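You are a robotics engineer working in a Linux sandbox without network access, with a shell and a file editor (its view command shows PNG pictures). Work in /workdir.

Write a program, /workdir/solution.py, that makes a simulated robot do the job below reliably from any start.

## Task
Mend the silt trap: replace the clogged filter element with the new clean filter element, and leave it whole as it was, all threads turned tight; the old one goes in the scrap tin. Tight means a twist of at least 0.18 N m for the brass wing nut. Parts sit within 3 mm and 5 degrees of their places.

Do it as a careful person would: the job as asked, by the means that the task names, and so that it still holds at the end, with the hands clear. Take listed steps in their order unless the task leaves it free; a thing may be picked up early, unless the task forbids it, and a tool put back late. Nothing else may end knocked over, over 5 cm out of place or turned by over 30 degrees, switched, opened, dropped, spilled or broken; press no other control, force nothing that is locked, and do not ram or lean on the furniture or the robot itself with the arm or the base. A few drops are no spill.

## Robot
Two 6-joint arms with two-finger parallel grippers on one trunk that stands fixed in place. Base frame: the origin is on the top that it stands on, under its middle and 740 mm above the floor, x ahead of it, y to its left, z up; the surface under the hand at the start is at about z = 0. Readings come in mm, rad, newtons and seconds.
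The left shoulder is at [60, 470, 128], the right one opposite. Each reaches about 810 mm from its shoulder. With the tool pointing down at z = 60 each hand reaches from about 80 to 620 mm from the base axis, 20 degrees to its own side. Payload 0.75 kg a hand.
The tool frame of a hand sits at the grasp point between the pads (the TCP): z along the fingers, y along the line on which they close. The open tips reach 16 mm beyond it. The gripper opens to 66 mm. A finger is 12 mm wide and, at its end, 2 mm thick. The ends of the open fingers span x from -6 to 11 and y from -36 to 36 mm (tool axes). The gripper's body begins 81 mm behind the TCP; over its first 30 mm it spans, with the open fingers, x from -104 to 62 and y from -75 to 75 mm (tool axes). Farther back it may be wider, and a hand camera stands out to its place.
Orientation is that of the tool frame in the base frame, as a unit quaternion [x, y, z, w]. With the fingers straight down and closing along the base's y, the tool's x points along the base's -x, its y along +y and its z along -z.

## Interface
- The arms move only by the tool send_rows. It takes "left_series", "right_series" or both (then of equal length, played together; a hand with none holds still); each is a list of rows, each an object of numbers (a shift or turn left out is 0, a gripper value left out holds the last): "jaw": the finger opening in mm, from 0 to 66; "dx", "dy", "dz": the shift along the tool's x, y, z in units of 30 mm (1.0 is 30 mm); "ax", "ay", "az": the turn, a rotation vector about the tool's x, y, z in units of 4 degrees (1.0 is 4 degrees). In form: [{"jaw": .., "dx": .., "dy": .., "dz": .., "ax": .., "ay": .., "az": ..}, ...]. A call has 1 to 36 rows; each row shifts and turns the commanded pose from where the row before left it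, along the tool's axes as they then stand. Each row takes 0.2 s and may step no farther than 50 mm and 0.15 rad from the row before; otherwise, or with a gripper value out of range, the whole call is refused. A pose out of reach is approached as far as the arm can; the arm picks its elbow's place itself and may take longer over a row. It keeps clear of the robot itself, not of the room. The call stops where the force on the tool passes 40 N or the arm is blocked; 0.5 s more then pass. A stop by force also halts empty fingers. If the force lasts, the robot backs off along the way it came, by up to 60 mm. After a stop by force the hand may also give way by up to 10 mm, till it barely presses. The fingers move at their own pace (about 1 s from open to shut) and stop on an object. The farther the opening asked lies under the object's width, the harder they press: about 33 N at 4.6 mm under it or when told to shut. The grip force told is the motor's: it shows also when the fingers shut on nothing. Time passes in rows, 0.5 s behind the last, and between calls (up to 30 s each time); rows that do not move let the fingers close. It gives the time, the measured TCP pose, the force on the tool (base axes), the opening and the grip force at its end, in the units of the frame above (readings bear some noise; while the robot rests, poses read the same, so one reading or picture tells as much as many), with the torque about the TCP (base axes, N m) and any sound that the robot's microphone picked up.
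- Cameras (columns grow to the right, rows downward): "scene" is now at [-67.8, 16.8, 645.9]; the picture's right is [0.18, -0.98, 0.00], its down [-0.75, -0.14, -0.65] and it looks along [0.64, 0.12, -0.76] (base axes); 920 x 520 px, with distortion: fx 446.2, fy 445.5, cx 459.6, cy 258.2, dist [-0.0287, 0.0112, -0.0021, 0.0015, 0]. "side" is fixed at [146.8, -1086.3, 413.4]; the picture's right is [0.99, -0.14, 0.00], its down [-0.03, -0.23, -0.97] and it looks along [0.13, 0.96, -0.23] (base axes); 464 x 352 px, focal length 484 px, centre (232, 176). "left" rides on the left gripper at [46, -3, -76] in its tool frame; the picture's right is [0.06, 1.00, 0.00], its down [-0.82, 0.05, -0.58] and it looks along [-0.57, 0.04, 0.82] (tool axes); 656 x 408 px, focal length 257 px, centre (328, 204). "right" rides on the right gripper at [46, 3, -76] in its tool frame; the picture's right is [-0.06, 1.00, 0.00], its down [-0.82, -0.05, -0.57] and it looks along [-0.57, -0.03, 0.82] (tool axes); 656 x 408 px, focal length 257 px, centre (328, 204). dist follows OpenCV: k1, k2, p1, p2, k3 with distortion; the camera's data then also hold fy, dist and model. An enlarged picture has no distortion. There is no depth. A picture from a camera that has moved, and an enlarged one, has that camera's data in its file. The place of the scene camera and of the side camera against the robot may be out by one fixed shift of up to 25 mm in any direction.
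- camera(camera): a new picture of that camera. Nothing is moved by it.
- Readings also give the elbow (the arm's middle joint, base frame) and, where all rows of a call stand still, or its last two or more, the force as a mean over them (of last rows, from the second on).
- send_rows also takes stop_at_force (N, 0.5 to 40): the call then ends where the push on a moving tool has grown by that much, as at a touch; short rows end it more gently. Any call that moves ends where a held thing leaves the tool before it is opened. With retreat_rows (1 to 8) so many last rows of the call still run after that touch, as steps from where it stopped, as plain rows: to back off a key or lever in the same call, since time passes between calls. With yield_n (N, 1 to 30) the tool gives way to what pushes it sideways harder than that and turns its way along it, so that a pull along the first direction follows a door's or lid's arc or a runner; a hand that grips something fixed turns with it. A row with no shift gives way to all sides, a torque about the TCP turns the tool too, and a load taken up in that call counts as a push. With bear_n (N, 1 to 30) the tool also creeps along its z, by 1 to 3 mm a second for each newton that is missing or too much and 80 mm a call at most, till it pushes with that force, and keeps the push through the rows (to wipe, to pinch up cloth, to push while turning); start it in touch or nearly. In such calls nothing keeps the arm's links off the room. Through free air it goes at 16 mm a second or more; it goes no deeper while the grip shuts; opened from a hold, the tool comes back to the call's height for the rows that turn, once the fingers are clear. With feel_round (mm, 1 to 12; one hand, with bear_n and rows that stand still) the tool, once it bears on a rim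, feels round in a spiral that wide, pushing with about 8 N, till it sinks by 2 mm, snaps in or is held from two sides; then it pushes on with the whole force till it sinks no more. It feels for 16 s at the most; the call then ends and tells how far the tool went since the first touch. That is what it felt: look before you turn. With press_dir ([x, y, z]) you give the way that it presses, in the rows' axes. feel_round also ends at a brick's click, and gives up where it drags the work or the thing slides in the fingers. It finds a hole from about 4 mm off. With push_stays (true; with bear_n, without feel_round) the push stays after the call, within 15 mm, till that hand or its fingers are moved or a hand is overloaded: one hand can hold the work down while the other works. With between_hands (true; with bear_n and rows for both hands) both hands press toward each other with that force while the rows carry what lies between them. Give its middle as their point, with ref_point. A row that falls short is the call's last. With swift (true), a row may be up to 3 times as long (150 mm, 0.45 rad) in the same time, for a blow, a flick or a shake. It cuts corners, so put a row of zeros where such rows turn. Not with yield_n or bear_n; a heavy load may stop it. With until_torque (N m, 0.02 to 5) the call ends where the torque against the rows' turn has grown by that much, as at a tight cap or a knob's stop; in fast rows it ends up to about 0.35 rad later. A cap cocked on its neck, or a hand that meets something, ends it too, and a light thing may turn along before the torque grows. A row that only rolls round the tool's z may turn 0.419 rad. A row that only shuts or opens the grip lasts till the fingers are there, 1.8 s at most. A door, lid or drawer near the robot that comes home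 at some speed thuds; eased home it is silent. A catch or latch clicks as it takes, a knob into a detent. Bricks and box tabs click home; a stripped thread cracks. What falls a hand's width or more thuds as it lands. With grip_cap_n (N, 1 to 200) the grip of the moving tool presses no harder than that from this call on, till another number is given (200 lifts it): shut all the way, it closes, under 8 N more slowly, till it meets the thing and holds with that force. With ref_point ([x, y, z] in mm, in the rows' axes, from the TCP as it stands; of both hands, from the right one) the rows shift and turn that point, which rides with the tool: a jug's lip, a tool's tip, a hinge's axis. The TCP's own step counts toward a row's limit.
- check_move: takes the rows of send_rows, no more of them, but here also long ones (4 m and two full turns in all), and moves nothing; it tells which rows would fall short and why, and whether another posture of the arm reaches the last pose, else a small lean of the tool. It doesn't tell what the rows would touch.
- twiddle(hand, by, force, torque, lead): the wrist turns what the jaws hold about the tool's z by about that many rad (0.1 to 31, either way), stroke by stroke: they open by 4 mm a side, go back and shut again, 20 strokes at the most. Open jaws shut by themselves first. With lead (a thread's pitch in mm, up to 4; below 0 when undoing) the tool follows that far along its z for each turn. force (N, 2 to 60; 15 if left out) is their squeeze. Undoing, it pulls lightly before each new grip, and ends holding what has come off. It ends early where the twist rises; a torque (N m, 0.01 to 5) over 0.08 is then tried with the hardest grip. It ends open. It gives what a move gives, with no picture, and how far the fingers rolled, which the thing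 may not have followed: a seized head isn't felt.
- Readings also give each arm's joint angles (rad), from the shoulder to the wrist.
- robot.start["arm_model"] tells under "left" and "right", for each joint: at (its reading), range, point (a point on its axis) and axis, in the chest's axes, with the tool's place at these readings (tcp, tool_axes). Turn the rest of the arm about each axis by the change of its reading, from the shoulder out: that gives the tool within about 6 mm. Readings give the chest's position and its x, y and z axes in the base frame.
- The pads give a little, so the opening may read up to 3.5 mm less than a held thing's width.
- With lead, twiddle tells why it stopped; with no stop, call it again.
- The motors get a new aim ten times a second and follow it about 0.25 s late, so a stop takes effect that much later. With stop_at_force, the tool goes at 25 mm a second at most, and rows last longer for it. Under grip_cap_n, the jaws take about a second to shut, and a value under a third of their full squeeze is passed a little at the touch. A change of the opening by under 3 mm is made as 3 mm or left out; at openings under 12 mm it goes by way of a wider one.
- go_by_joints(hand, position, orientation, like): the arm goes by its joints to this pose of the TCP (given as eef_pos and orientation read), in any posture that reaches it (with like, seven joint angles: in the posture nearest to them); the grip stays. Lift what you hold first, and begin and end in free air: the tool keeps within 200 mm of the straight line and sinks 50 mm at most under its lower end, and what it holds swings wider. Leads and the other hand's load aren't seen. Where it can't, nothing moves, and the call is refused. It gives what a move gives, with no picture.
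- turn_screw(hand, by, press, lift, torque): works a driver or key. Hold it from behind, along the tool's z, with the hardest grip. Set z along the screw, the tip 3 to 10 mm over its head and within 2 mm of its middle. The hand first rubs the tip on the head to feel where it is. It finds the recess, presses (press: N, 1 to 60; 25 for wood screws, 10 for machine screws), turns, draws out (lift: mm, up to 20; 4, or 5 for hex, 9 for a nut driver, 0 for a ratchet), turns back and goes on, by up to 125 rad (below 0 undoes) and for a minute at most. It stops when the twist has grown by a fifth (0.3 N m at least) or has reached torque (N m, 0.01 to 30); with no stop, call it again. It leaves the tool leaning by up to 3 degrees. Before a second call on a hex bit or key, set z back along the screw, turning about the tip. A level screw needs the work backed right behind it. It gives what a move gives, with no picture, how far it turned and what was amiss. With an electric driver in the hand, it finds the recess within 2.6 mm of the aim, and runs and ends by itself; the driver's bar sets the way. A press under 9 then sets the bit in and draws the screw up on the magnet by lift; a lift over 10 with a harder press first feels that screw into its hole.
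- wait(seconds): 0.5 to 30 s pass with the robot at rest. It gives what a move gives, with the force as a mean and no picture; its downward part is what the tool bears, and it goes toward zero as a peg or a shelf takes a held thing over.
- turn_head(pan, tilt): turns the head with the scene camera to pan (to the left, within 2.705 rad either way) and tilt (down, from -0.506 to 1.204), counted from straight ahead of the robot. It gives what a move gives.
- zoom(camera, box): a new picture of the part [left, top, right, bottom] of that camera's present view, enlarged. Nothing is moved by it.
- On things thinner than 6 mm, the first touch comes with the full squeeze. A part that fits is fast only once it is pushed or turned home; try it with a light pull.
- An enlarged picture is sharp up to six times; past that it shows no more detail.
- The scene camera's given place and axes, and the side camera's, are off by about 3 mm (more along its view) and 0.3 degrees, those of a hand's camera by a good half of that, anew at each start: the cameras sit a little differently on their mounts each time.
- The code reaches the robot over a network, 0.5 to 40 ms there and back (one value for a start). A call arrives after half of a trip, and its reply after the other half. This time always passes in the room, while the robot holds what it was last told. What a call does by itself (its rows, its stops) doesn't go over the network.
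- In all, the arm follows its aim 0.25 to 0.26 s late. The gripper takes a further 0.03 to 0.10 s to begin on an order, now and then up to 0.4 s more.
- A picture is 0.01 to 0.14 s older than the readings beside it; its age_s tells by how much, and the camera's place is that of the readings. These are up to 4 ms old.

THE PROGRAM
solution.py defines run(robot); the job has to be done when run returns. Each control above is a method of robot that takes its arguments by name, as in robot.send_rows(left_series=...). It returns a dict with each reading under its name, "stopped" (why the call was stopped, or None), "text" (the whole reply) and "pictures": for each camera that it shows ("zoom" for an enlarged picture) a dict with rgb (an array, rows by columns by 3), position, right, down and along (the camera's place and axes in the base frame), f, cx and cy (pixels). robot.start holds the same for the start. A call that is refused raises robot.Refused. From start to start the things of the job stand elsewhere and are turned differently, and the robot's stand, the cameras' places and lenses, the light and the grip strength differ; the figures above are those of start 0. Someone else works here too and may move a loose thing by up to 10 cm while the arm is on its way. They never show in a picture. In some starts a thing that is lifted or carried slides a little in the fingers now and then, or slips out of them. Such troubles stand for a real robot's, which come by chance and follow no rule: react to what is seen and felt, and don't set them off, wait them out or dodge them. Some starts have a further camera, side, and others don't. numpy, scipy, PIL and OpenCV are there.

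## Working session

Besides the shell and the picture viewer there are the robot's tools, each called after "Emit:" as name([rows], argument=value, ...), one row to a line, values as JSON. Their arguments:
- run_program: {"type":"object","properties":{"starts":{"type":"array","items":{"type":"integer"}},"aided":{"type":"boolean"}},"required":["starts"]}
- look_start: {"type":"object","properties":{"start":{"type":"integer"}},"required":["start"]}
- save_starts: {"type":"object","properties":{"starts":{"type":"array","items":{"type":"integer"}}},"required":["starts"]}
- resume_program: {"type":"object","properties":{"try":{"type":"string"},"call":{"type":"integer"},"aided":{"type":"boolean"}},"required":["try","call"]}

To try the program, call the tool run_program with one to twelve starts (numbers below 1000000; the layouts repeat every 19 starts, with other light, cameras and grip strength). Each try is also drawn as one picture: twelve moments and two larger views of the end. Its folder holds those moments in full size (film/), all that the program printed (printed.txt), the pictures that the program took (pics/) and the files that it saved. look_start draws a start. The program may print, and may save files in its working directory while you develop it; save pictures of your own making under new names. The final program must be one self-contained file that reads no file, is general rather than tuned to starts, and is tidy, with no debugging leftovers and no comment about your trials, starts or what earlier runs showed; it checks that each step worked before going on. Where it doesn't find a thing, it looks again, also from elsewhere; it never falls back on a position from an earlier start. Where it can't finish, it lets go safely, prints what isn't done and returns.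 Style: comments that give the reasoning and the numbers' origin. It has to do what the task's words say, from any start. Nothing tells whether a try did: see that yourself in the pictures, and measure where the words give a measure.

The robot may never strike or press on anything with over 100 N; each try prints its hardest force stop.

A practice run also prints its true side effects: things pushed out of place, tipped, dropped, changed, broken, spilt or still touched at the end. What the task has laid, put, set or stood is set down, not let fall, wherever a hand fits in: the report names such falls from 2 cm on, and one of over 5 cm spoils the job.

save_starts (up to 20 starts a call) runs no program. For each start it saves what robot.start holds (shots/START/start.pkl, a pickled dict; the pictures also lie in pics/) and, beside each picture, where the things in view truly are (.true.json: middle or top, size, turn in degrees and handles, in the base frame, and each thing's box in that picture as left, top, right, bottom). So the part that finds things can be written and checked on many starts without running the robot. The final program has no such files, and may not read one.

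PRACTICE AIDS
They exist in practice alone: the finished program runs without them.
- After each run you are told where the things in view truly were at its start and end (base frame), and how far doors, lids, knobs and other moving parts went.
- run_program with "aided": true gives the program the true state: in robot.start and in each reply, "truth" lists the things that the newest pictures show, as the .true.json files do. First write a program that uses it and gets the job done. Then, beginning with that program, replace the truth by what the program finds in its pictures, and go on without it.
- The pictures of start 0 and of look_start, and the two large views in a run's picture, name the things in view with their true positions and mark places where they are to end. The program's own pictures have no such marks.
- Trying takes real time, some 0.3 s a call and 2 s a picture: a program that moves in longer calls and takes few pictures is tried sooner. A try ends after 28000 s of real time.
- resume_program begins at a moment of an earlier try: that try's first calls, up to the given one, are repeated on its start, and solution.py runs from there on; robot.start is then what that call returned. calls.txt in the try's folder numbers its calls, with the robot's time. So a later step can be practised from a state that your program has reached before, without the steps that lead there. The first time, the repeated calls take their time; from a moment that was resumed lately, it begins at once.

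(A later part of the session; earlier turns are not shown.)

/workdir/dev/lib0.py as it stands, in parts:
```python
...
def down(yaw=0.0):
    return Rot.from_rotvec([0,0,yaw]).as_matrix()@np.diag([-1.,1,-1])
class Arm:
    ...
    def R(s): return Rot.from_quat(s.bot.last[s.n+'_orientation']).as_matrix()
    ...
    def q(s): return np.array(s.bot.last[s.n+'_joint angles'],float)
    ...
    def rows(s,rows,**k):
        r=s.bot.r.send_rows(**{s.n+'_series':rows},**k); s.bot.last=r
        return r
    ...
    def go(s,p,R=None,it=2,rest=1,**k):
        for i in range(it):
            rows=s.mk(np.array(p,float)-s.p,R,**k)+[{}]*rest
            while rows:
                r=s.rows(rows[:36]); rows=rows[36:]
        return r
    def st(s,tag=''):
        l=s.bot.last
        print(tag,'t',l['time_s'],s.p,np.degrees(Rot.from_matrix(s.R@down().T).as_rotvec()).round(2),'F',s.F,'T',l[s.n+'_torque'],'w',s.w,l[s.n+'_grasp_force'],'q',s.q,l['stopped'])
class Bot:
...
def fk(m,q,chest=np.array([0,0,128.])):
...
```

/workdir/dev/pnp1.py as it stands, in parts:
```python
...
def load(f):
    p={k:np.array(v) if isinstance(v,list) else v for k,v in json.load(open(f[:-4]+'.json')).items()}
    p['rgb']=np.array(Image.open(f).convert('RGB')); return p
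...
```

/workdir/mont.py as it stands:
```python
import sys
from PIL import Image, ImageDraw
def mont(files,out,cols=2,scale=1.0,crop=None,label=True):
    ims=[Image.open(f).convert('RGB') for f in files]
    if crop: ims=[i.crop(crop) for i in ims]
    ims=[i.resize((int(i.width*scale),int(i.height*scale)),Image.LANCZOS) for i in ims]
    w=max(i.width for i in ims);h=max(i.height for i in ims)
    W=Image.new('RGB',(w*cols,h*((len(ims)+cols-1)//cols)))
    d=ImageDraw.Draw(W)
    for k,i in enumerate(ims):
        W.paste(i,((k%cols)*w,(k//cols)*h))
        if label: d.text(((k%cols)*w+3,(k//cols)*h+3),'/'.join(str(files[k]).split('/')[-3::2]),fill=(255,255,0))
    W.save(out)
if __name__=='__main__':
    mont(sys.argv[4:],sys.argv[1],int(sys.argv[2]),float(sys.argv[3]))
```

```bash
cd /workdir; cat > dev/a3.py <<'E'
import sys; sys.path.insert(0,'dev')
from lib0 import *
for s in (0,1,2,4,8,15):
    log=pickle.load(open(f'runs/005_start{s}/log.pkl','rb'))
    print('start',s)
    for i in range(0,len(log),3):
        a,b=log[i+1],log[i+2]; A=a['arm']
        da=a['qc']-a['read'][A+'_joint angles']; db=b['qc']-b['read'][A+'_joint angles']
        hi=np.where(a['s']>0,da,db); lo=np.where(a['s']>0,db,da)
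        I=[0,1,3,4,5,6]
        print(A[0],np.round(a['read'][A+'_eef_pos']),'mid',((hi+lo)*500).round()[I],'half',((hi-lo)*500).round()[I],a['qc'][I].round(2),a['read']['stopped'] or '',b['read']['stopped'] or '')
E
python3 dev/a3.py;  python3 mont.py pics/a.png 3 1 $(for s in 0 1 2 4 8 15; do ls runs/005_start$s/pics/*zoom.png | sed -n '1p;5p;11p'; done)
```

```text
start 0
r [ 253. -321.  252.] mid [-0. -9. -5. -0.  1.  1.] half [3. 9. 5. 2. 5. 0.] [ 0.65 -0.39  1.87  0.02  1.63  0.65]  
r [ 201. -290.  152.] mid [ 1. -9. -5. -2. -4.  0.] half [2. 8. 5. 2. 4. 4.] [ 0.9  -0.41  2.22  0.02  1.29  0.9 ]  
r [ 382. -219.  128.] mid [ -1. -19.  -6.   2.  -2.   1.] half [ 4. 17.  6. -0.  6.  4.] [0.66 0.19 1.64 0.02 1.27 0.66]  
r [ 331. -239.  199.] mid [ -4. -16.  -7.   3.   1.  -7.] half [ 3. 15.  7.  1.  6.  3.] [ 0.7  -0.02  1.67  0.02  1.45  0.7 ]  
r [ 253. -321.  251.] mid [  1. -10.  -7.  -1.   1.  -0.] half [ 2. 13.  8.  4.  3.  1.] [ 0.65 -0.39  1.87  0.02  1.63  0.65]  
l [280.  20. 220.] mid [  0. -18. -17.  -2.   5.   2.] half [ 3. 17.  4.  4.  5.  2.] [1.11 0.54 0.79 0.02 1.78 1.11]  
l [280.  21. 195.] mid [ -1. -20. -14.   1.   2.  -3.] half [ 2. 20.  7.  5.  5.  0.] [1.11 0.52 0.91 0.02 1.68 1.11]  
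l [265.  21. 210.] mid [  0. -22.  -8.  -0.   0.   5.] half [ 2. 18.  9.  2.  5.  2.] [1.14 0.5  0.9  0.02 1.71 1.64]  
l [266.  19. 211.] mid [  1. -23.  -5.  -1.   0.  -2.] half [ 2. 16.  1.  6.  6. -1.] [1.14 0.5  0.9  0.02 1.71 0.64]  
l [240.  20. 206.] mid [  1. -21.  -6.  -4.  -1.   3.] half [ 3. 17.  7.  3.  6.  3.] [ 1.23  0.41  1.05 -0.08  1.61  1.22]  
l [284. 110. 201.] mid [ -2. -16.  -5.   4.  -4.  -4.] half [ 3. 15.  8.  4.  3.  2.] [ 0.88 -0.02  1.74  0.34  1.06  0.77]  
l [328.  49. 170.] mid [   0.  204. -491.  100.  219.  146.] half [  3.  27.  32.   8. -12.  10.] [ 0.86  1.11 -0.06  0.56  2.35  1.18]  
l [281.  21. 203.] mid [    1.   606. -1303.    -1.   654.     2.] half [  4.  34.  53.   8. -25.  12.] [ 1.11  1.18 -0.49  0.02  2.41 -2.03]  
start 1
r [ 253. -320.  252.] mid [ -1. -11.  -6.  -0.   0.  -0.] half [0. 9. 6. 4. 6. 1.] [ 0.65 -0.39  1.87  0.02  1.63  0.65]  
r [ 201. -290.  152.] mid [-4. -8. -7.  2.  1. -7.] half [ 1. 10.  5.  4.  4.  2.] [ 0.9  -0.41  2.22  0.02  1.3   0.9 ]  
r [ 382. -219.  128.] mid [  1. -19.  -9.  -3.   3.  -0.] half [ 1. 19.  6.  4.  4. -1.] [0.66 0.19 1.64 0.02 1.27 0.66]  
r [ 331. -239.  200.] mid [ -2. -15.  -9.   1.   2.  -3.] half [ 2. 14.  4.  1.  8.  1.] [ 0.7  -0.02  1.67  0.02  1.45  0.7 ]  
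r [ 252. -320.  252.] mid [ -1.  -7. -10.  -0.   4.  -1.] half [ 2. 12.  8.  2.  5.  1.] [ 0.65 -0.39  1.87  0.02  1.63  0.65]  
l [280.  19. 220.] mid [ -2. -24.  -8.   3.   1.  -2.] half [ 1. 20.  8.  3.  2. -0.] [1.11 0.54 0.79 0.02 1.78 1.11]  
l [280.  20. 195.] mid [ -0. -25.  -7.  -2.  -0.  -1.] half [ 3. 17.  2.  2.  9.  1.] [1.11 0.52 0.91 0.02 1.68 1.11]  
l [265.  19. 211.] mid [ -2. -24.  -7.   1.   2.   1.] half [ 2. 17.  2.  5.  7.  4.] [1.14 0.5  0.9  0.02 1.71 1.64]  
l [265.  20. 210.] mid [ -1. -23. -11.   1.  -2.  -3.] half [ 3. 16.  0.  3.  6.  1.] [1.14 0.5  0.9  0.02 1.71 0.64]  
l [239.  20. 206.] mid [ -1. -21. -10.   1.   2.  -1.] half [ 3. 20.  7.  1.  3.  4.] [ 1.23  0.41  1.05 -0.08  1.61  1.22]  
l [284. 110. 201.] mid [  0. -15.  -7.   2.  -2.  -2.] half [ 2. 16.  7.  4.  3. -1.] [ 0.88 -0.02  1.74  0.34  1.06  0.77]  
l [327.  49. 176.] mid [   1.  208. -485.  100.  215.  147.] half [ 2. 30. 31.  7. -6.  9.] [ 0.86  1.11 -0.06  0.56  2.35  1.18]  
l [282.  21. 202.] mid [    1.   605. -1306.     2.   653.     1.] half [  2.  34.  52.   9. -26.  11.] [ 1.11  1.18 -0.49  0.02  2.41 -2.03]  
start 2
l [252. 322. 252.] mid [-1. -8. -8.  3. -1. -0.] half [ 3. 12.  8.  2.  5.  2.] [ 0.65 -0.39  1.87  0.02  1.63  0.65]  
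l [201. 291. 152.] mid [-2. -9. -7.  1. -1. -1.] half [ 4. 11.  7.  3.  4.  7.] [ 0.9  -0.41  2.22  0.02  1.3   0.9 ]  
l [382. 219. 128.] mid [ -2. -20.  -5.   0.  -1.   2.] half [ 2. 19.  9.  3.  4.  2.] [0.66 0.19 1.64 0.02 1.27 0.66]  
l [331. 239. 200.] mid [ -0. -19.  -3.   1.  -3.  -3.] half [ 1. 17.  8.  5.  5.  3.] [ 0.7  -0.02  1.67  0.02  1.45  0.7 ]  
l [252. 322. 251.] mid [ -2.  -8. -10.   4.   1.  -2.] half [ 1. 14.  9.  1.  5.  0.] [ 0.65 -0.39  1.87  0.02  1.63  0.65]  
r [282. -60. 222.] mid [ -0. -24.  -7.  -1.   2.   1.] half [ 3. 21.  7.  1.  3.  1.] [1.07 0.37 1.06 0.02 1.67 1.07]  
r [281. -59. 197.] mid [ -0. -25.  -4.  -0.  -1.   2.] half [ 0. 21.  7.  4.  3. -0.] [1.07 0.37 1.15 0.02 1.59 1.07]  
r [266. -59. 212.] mid [ -3. -22.  -6.   1.  -1.  -4.] half [ 2. 18.  5.  4.  7.  1.] [1.1  0.34 1.14 0.02 1.62 0.6 ]  
r [265. -59. 212.] mid [ -2. -21.  -6.  -1.   0.  -0.] half [ 3. 22. 10. -1.  1.  1.] [1.1  0.34 1.14 0.02 1.62 1.6 ]  
r [240. -59. 207.] mid [ -2. -22.  -6.   1.  -1.  -2.] half [ 2. 18.  4.  3.  5.  3.] [ 1.19  0.27  1.27 -0.08  1.53  1.19]  
r [ 286. -150.  202.] mid [ -0. -18.  -4.   0.  -4.   1.] half [ 2. 17.  6.  3.  3.  2.] [ 0.8  -0.11  1.84  0.37  1.07  0.68]  
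r [347. -48. 199.] mid [   0.   87. -193.   30.  190.   48.] half [  1.  17. -11.   7.  11.   0.] [0.81 0.96 0.21 0.53 2.27 1.09]  
r [287. -44. 220.] mid [-12.   7. -51.  12. 131. -65.] half [ 5. 17.  1.  2.  5.  8.] [ 1.07  0.37  1.08  0.02  1.66 -2.07]  
start 4
l [253. 321. 252.] mid [  2. -12.  -5.  -1.  -2.   2.] half [2. 9. 5. 2. 7. 1.] [ 0.65 -0.39  1.87  0.02  1.63  0.65]  
l [201. 291. 152.] mid [-1. -7. -8.  1.  0. -3.] half [0. 8. 6. 3. 5. 1.] [ 0.9  -0.41  2.22  0.02  1.3   0.9 ]  
l [381. 220. 128.] mid [ -2. -18. -10.   0.   3.  -4.] half [ 4. 20.  9.  1.  2.  4.] [0.66 0.19 1.64 0.02 1.27 0.66]  
l [332. 240. 199.] mid [  0. -18.  -7.  -2.  -0.   2.] half [ 2. 13.  3.  3.  8.  3.] [ 0.7  -0.02  1.67  0.02  1.45  0.7 ]  
l [252. 322. 250.] mid [ -1. -11.  -9.  -2.  -1.   1.] half [ 5. 11.  9.  3.  5.  4.] [ 0.65 -0.39  1.87  0.02  1.63  0.65]  
r [282. -60. 221.] mid [  1. -22.  -6.   2.   1.  -0.] half [ 4. 19.  8. -0.  4.  1.] [1.07 0.37 1.06 0.02 1.67 1.07]  
r [282. -59. 196.] mid [ -1. -25.  -2.   2.  -4.  -2.] half [ 2. 18.  7.  2.  5.  1.] [1.07 0.37 1.15 0.02 1.59 1.07]  
r [266. -60. 210.] mid [ -1. -23.  -8.   3.   1.  -5.] half [ 2. 17.  7.  3.  5.  0.] [1.1  0.34 1.14 0.02 1.62 0.6 ]  
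r [266. -60. 211.] mid [ -0. -21.  -8.  -0.   3.   2.] half [ 2. 16.  7.  2.  7. -0.] [1.1  0.34 1.14 0.02 1.62 1.6 ]  
r [240. -60. 206.] mid [  0. -20.  -8.  -1.   1.  -1.] half [ 4. 17.  7. -1.  5.  6.] [ 1.19  0.27  1.27 -0.08  1.53  1.19]  
r [ 286. -150.  201.] mid [  1. -15.  -6.  -1.  -2.   1.] half [ 1. 11.  5.  4.  5. -1.] [ 0.8  -0.11  1.84  0.37  1.07  0.68]  
r [339. -62. 195.] mid [  -0.   83. -209.   34.  111.   58.] half [ 2. 15. -6.  3. 12. -0.] [0.81 0.96 0.21 0.53 2.27 1.09]  
r [280. -59. 218.] mid [ -2.  -0. -38.  -3.  35. -12.] half [ 2. 16.  4.  5.  7.  0.] [ 1.07  0.37  1.08  0.02  1.66 -2.07]  
start 8
l [252. 322. 251.] mid [  5.  -6. -10.  -2.   3.   4.] half [ 1. 10.  8.  1.  7.  1.] [ 0.65 -0.39  1.87  0.02  1.63  0.65]  
l [200. 291. 154.] mid [-2. -5. -6. -1. -5. -5.] half [-2. 10.  5.  6.  7. -4.] [ 0.9  -0.41  2.22  0.02  1.29  0.9 ]  
l [381. 219. 128.] mid [  0. -19.  -5.  -1.  -1.  -1.] half [ 0. 19. 10.  2.  3.  1.] [0.66 0.19 1.64 0.02 1.27 0.66]  
l [332. 239. 200.] mid [ -1. -15.  -7.  -1.   1.  -2.] half [ 4. 12.  3.  2.  8.  2.] [ 0.7  -0.02  1.67  0.02  1.45  0.7 ]  
l [252. 320. 252.] mid [ 0. -9. -6. -2.  1.  1.] half [ 1. 14.  9.  3.  2.  0.] [ 0.65 -0.39  1.87  0.02  1.63  0.65]  
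r [281.  -8. 221.] mid [ -1. -30.   5.   2.  -4.  -2.] half [ 2. 17.  2.  2.  3.  4.] [1.12 0.59 0.7  0.02 1.81 1.12]  
r [281. -10. 195.] mid [  1. -22. -14.  -2.   3.   3.] half [ 2. 23. 11.  6. -1.  4.] [1.12 0.56 0.84 0.02 1.71 1.12]  
r [263. -11. 211.] mid [ -2. -22.  -9.   1.  -0.  -3.] half [ 1. 22. 11.  4.  4.  1.] [1.15 0.54 0.82 0.02 1.74 0.65]  
r [265.  -9. 210.] mid [ -0. -21. -11.   2.   3.  -1.] half [ 1. 16.  0.  4.  8.  1.] [1.15 0.54 0.82 0.02 1.74 1.65]  
r [239. -11. 205.] mid [ -2. -20. -13.  -1.   0.  -2.] half [ 4. 18.  7.  2.  4.  4.] [ 1.23  0.45  0.99 -0.08  1.63  1.22]  
r [ 284. -101.  200.] mid [ -1. -13. -11.   4.  -0.  -3.] half [ 3. 15.  7.  2.  2.  1.] [0.9  0.01 1.71 0.34 1.05 0.79]  
r [325. -44. 170.] mid [   0.  227. -533.  106.  239.  162.] half [  3.  34.  36.  10. -11.  13.] [ 0.87  1.13 -0.09  0.56  2.35  1.19]  
r [280. -11. 207.] mid [   -1.   532. -1148.     2.   575.    -0.] half [  2.  34.  43.   7. -22.   9.] [ 1.12  1.15 -0.4   0.02  2.36 -2.02]  
start 15
r [ 252. -321.  252.] mid [-1. -7. -8.  2. -1. -3.] half [ 2. 11.  8.  3.  4.  1.] [ 0.65 -0.39  1.87  0.02  1.63  0.65]  
r [ 201. -290.  152.] mid [-2. -8. -9.  1.  3. -3.] half [ 2. 10.  6.  6.  6.  5.] [ 0.9  -0.41  2.22  0.02  1.3   0.9 ]  
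r [ 382. -219.  128.] mid [  1. -16. -11.  -1.   6.  -1.] half [ 2. 16.  4.  2.  3.  1.] [0.66 0.19 1.64 0.02 1.27 0.66]  
r [ 332. -239.  198.] mid [  1. -16.  -7.  -0.   3.   1.] half [ 0. 15.  9.  6.  3. -3.] [ 0.7  -0.02  1.67  0.02  1.45  0.7 ]  
r [ 252. -322.  252.] mid [ 1. -7. -9. -1.  0.  2.] half [ 1. 10.  7.  4.  6. -2.] [ 0.65 -0.39  1.87  0.02  1.63  0.65]  
l [281.  19. 220.] mid [  2. -28.  -2.  -2.  -3.   4.] half [ 3. 20.  5.  3.  6.  0.] [1.11 0.54 0.79 0.02 1.78 1.11]  
l [280.  20. 196.] mid [ -0. -24.  -6.  -1.   2.  -1.] half [ 3. 23. 10.  3.  3. -1.] [1.11 0.52 0.91 0.02 1.68 1.11]  
l [265.  18. 211.] mid [ -3. -31.   6.   3.  -8.  -4.] half [ 2. 18.  5.  1.  6.  2.] [1.14 0.5  0.9  0.02 1.71 1.64]  
l [265.  20. 210.] mid [ -2. -25.  -7.   2.  -3.   2.] half [ 2. 24. 11.  3. -2.  1.] [1.14 0.5  0.9  0.02 1.71 0.64]  
l [240.  19. 206.] mid [  0. -23.  -5.  -2.  -2.   1.] half [ 4. 17.  2.  1.  5.  2.] [ 1.23  0.41  1.05 -0.08  1.61  1.22]  
l [284. 111. 201.] mid [ -1. -14.  -8.   1.   1.  -1.] half [ 1. 18.  8.  7.  4.  1.] [ 0.88 -0.02  1.74  0.34  1.06  0.77]  
l [327.  49. 176.] mid [  -0.  208. -486.  100.  216.  148.] half [  3.  32.  32.   7. -10.   8.] [ 0.86  1.11 -0.06  0.56  2.35  1.18]  
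l [281.  20. 200.] mid [   -1.   602. -1308.     2.   656.     1.] half [  2.  34.  54.   9. -28.  10.] [ 1.11  1.18 -0.49  0.02  2.41 -2.03]  
```

View /workdir/pics/a.png

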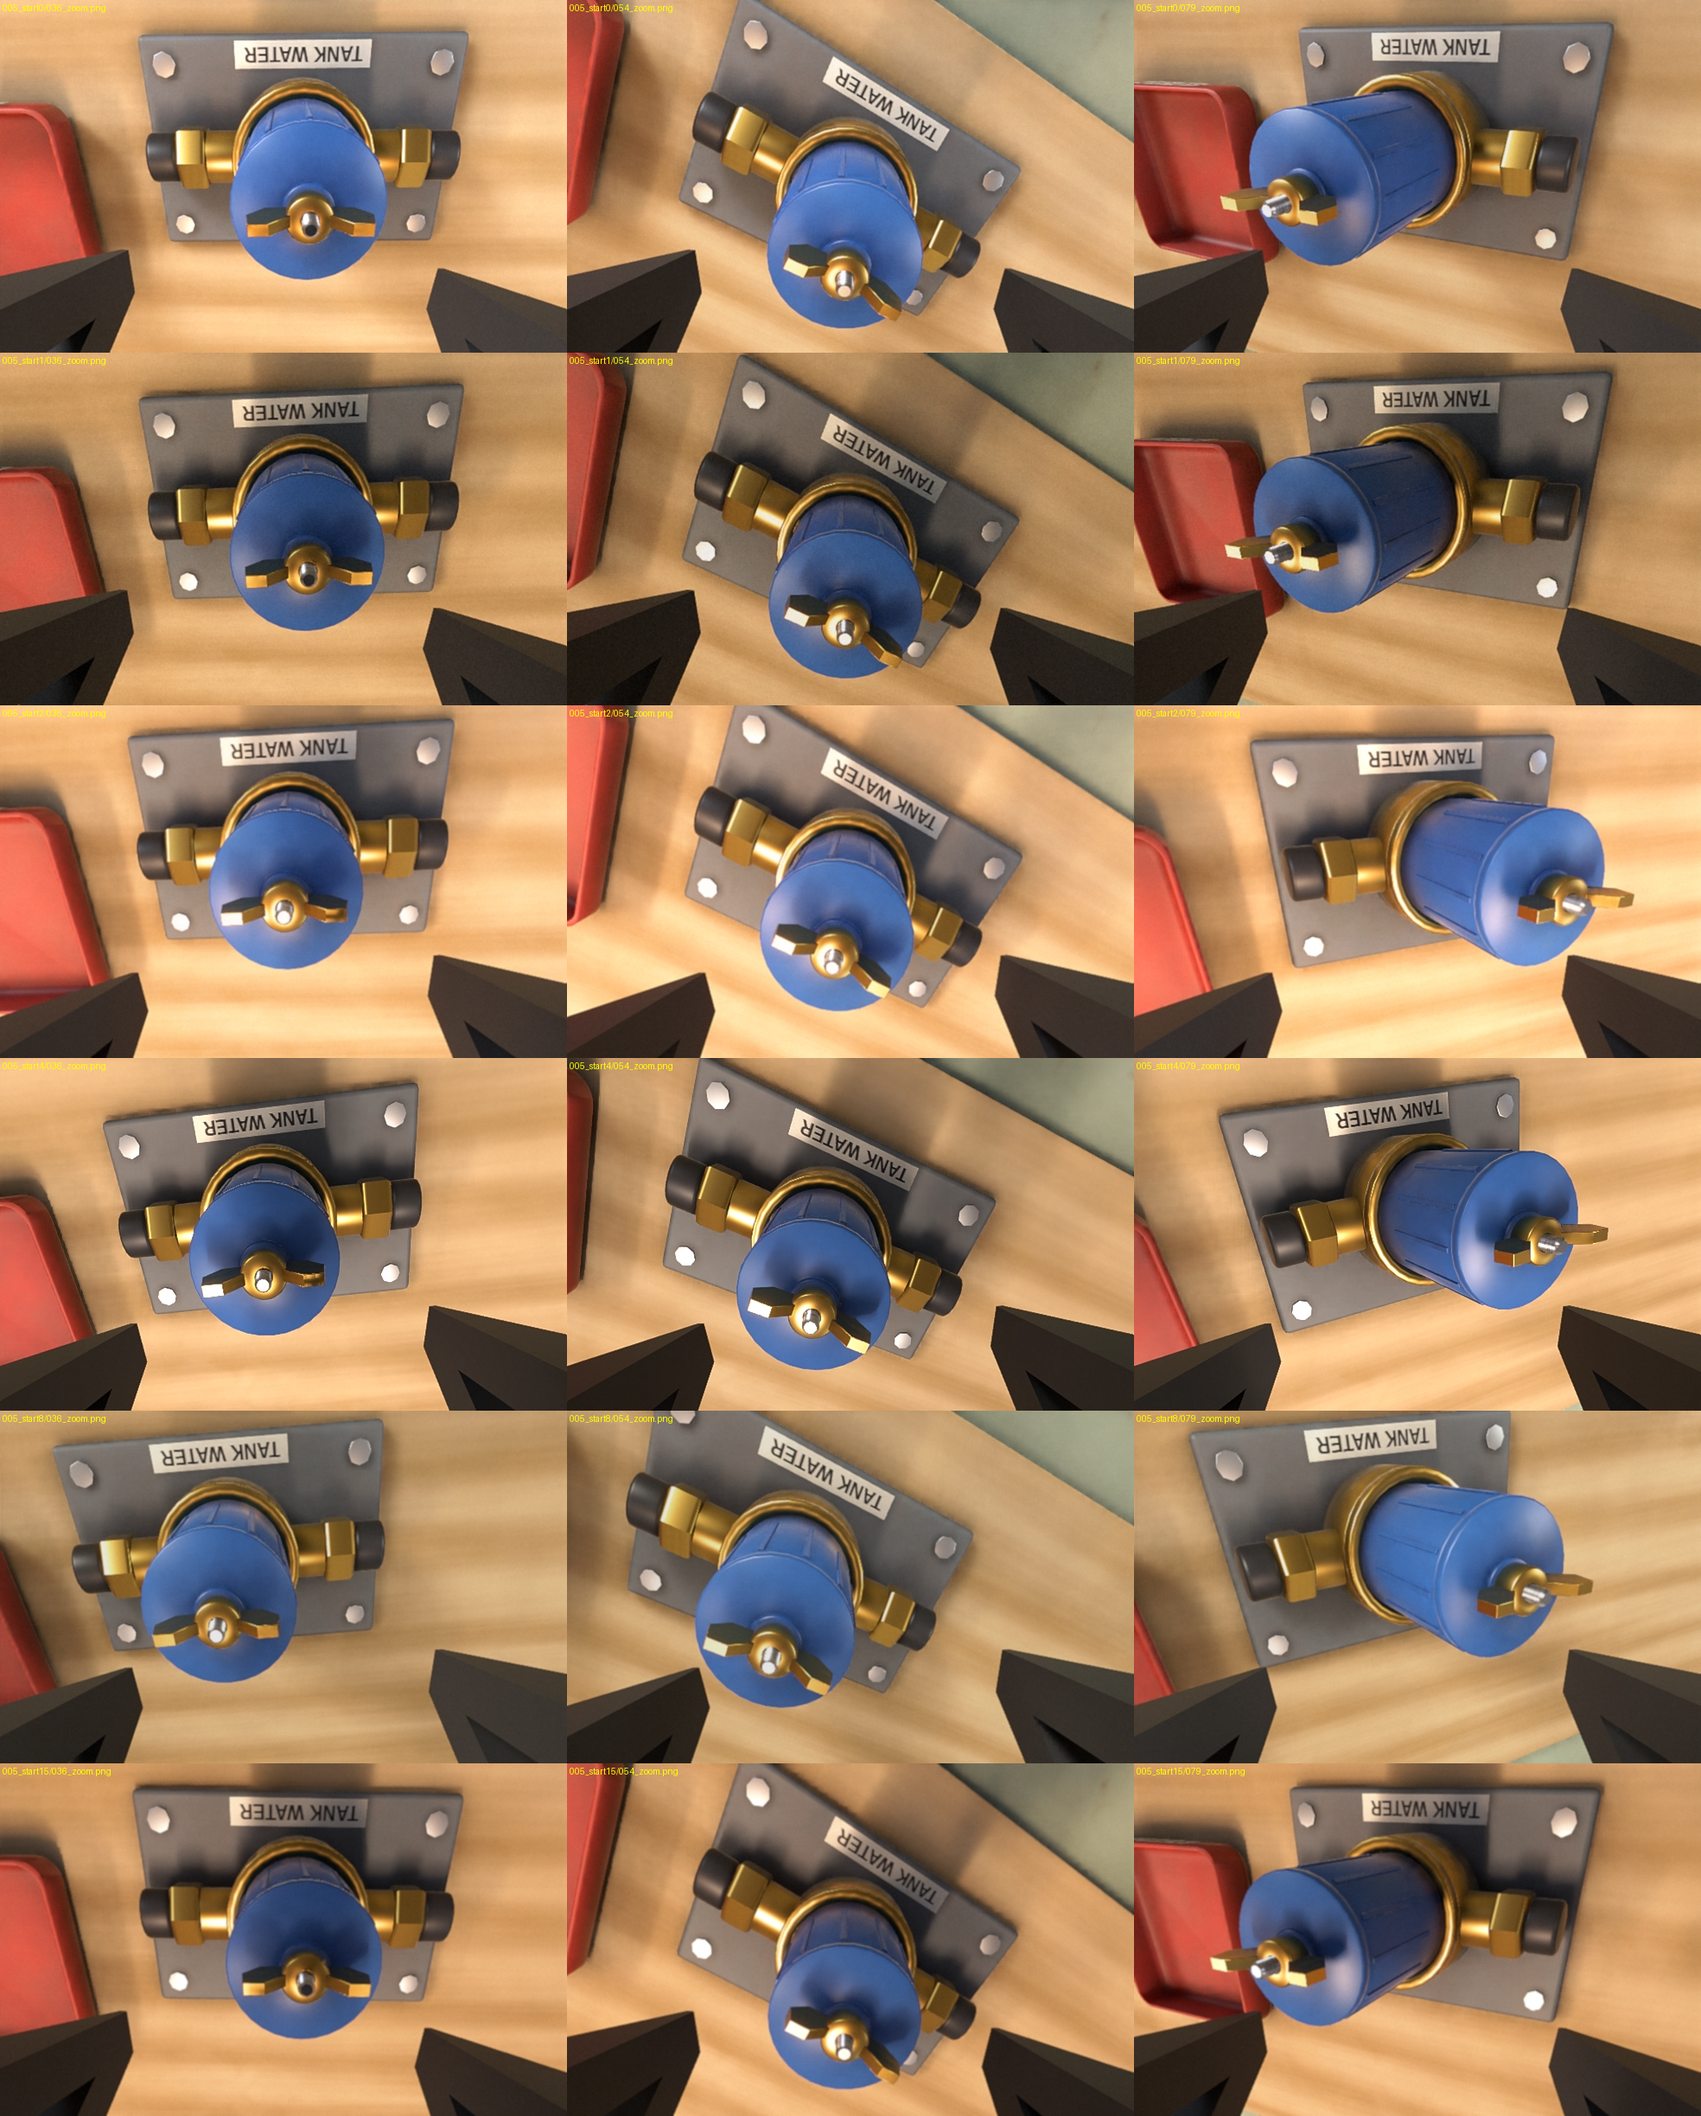

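```bash
cd /workdir; cat > dev/e4.py <<'E'
def run(robot):
    b=Bot(robot); L=b.L; R=b.Rr
    R.go([250,-300,270],down(),it=1)
    m=robot.start['arm_model']['left']
    p=np.array([285,40,205.]); 
    b.last=robot.go_by_joints(hand='left',position=p.tolist(),orientation=[0,1,0,0]); L.st('gbj')
    def rec(tag):
        l=b.last; P,Q,J=fk(m,L.q)
        F=np.array(l.get('left_mean force',l['left_ft_force'])); w=P-Q[:,2]*200
        tau=[np.cross(J[3:,j],w-P)@F/1000+J[:3,j]@F/1000 for j in (0,1,3)]
        print(tag,l['time_s'],L.p,l['left_elbow'],L.q[[0,1,3,4,5,6]],np.round(tau,2),l['left_torque'])
    for i in range(6): L.rows([{}]); rec('zero')
    for i in range(10): L.rows([{'az':0.0001*(-1)**i}]); rec('tiny')
    for i in range(10): L.rows([{'az':0.0001*(-1)**i},{},{},{}]); rec('tiny+rest')
    for i in range(10): L.rows([{'az':0.02*(-1)**i}]); rec('az.02')
    for i in range(10): L.rows([{'az':0.2*(-1)**i}]); rec('az.2')
    for i in range(10): L.rows([{'az':0.2*(-1)**i},{},{},{}]); rec('az.2+rest')
    for i in range(10): L.rows([{'az':2.0*(-1)**i}]); rec('az2')
    for i in range(20): L.rows([{'dx':0.01}]); rec('dx.3mm')
    for i in range(10): L.rows([{'dx':-0.002}]*10); rec('dx-.6mm slow')
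    for i in range(6): L.rows([{'jaw':66-10*(i%2)}]); rec('jaw')
E
cat dev/lib0.py dev/e4.py > solution.py
```

```text
(no output)
```

Emit:
run_program(starts=[0], aided=true)

```text
start 0: the program ran to its end; ended at 108 s after 104 calls; force stops 0; side effects: none; picture: runs/006_start0/film.png
truly, at the start (base frame, mm): clean filter element middle [197.0, 343.0, 38.0], turned -175.0 degrees; silt trap bowl middle [285.0, 30.0, 90.0], turned -90.0 degrees; brass wing nut middle [285.0, 30.0, 141.0], turned -90.0 degrees; scrap tin top [320.0, -160.0, 13.0], turned -90.0 degrees; silt trap head middle [285.0, 30.0, 80.0], turned -90.0 degrees; scrap tin middle [320.0, -160.0, 24.0], turned -90.0 degrees; silt trap board middle [340.0, 50.0, 5.0], turned -90.0 degrees; silt trap leaflet middle [680.0, 80.0, 133.0], turned -85.0 degrees
truly, at the end (base frame, mm): clean filter element middle [197.0, 343.0, 38.0], turned -175.0 degrees; silt trap bowl middle [285.0, 30.0, 90.0], turned -90.0 degrees; brass wing nut middle [285.0, 30.0, 141.0], turned -90.0 degrees; scrap tin top [320.0, -160.0, 13.0], turned -90.0 degrees; silt trap head middle [285.0, 30.0, 80.0], turned -90.0 degrees; silt trap board middle [340.0, 50.0, 5.0], turned -90.0 degrees; scrap tin middle [320.0, -160.0, 24.0], turned -90.0 degrees; jar of marmalade middle [610.0, -450.0, 170.0], turned 170.0 degrees; silt trap leaflet middle [680.0, 80.0, 133.0], turned -85.0 degrees
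094 0.478 1.009 0.    1.686 1.089] [-0.1   0.61 -1.2 ] [0.28, 0.2, -0.03]
dx.3mm 76.5 [280.8  39.6 192.8] [147.0, 299.9, 367.1] [1.096 0.478 1.009 0.    1.686 1.091] [-0.37  0.43 -1.32] [0.27, 0.2, -0.01]
dx.3mm 77.2 [280.6  39.6 192.7] [147.0, 299.9, 367.1] [1.096 0.478 1.009 0.    1.686 1.091] [-0.71  0.45 -1.07] [0.25, 0.22, -0.03]
dx-.6mm slow 79.7 [280.4  39.6 192.5] [147.0, 299.9, 367.1] [1.098 0.478 1.011 0.    1.684 1.091] [ 0.25  0.47 -0.56] [0.2, 0.14, -0.05]
dx-.6mm slow 82.2 [280.5  39.6 192.6] [147.0, 299.9, 367.1] [1.098 0.476 1.011 0.    1.684 1.091] [ 0.2   0.25 -0.08] [0.13, 0.11, 0.01]
dx-.6mm slow 84.8 [280.7  39.6 192.8] [147.0, 299.9, 367.1] [1.096 0.476 1.009 0.    1.684 1.091] [0.04 0.56 0.38] [0.05, 0.09, 0.02]
dx-.6mm slow 87.3 [281.2  39.7 193.1] [147.0, 299.9, 367.1] [1.096 0.476 1.009 0.    1.684 1.091] [0.48 0.14 0.69] [-0.06, -0.04, -0.03]
dx-.6mm slow 89.8 [282.4  39.4 194.2] [146.9, 301.0, 367.1] [1.094 0.476 1.004 0.    1.684 1.089] [0.71 0.18 1.39] [-0.24, -0.07, 0.03]
dx-.6mm slow 92.3 [283.6  39.8 194.8] [148.0, 300.9, 367.1] [1.091 0.478 1.002 0.    1.686 1.087] [ 0.4  -0.02  1.74] [-0.35, -0.11, 0.04]
dx-.6mm slow 94.8 [284.   39.5 195.9] [148.0, 300.9, 367.1] [1.091 0.478 0.998 0.    1.686 1.087] [ 0.28 -0.33  1.69] [-0.27, -0.12, 0.04]
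dx-.6mm slow 97.3 [285.4  39.3 197.4] [148.9, 301.0, 366.9] [1.089 0.478 0.991 0.    1.689 1.084] [ 0.68 -0.65  0.61] [-0.16, -0.04, 0.03]
dx-.6mm slow 99.8 [285.9  39.8 197.6] [148.9, 301.0, 366.9] [1.087 0.478 0.99  0.    1.689 1.084] [ 0.46 -1.26  0.46] [-0.14, -0.06, 0.06]
dx-.6mm slow 102.3 [286.9  39.4 197.9] [148.9, 301.0, 366.9] [1.086 0.48  0.988 0.    1.689 1.082] [ 0.36 -1.1   1.52] [-0.33, -0.18, 0.06]
jaw 103.0 [287.   39.4 198. ] [148.9, 301.0, 366.9] [1.086 0.48  0.986 0.    1.689 1.082] [ 0.37 -1.36  1.4 ] [-0.29, -0.14, 0.03]
jaw 104.0 [287.8  39.8 198. ] [150.1, 301.1, 367.2] [1.082 0.48  0.986 0.003 1.689 1.08 ] [ 0.35 -1.2  -0.03] [0.2, 0.02, 0.06]
jaw 104.9 [288.2  39.6 197.3] [150.1, 301.1, 367.2] [1.082 0.48  0.988 0.002 1.686 1.08 ] [ 0.2  -0.93 -0.9 ] [0.05, 0.13, 0.01]
jaw 105.8 [288.5  40.5 197.4] [150.1, 301.1, 367.2] [ 1.082  0.48   0.988 -0.002  1.691  1.08 ] [ 0.06 -0.82  1.13] [-0.35, -0.09, 0.01]
jaw 106.7 [288.   40.1 197.4] [150.0, 301.0, 366.0] [1.082 0.482 0.988 0.002 1.691 1.08 ] [-0.04 -1.03  1.  ] [-0.08, -0.14, -0.03]
jaw 107.6 [288.2  40.2 197.4] [150.0, 301.0, 366.0] [1.082 0.482 0.986 0.002 1.691 1.08 ] [-0.06 -1.12  0.31] [0.13, 0.11, 0.03]
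```

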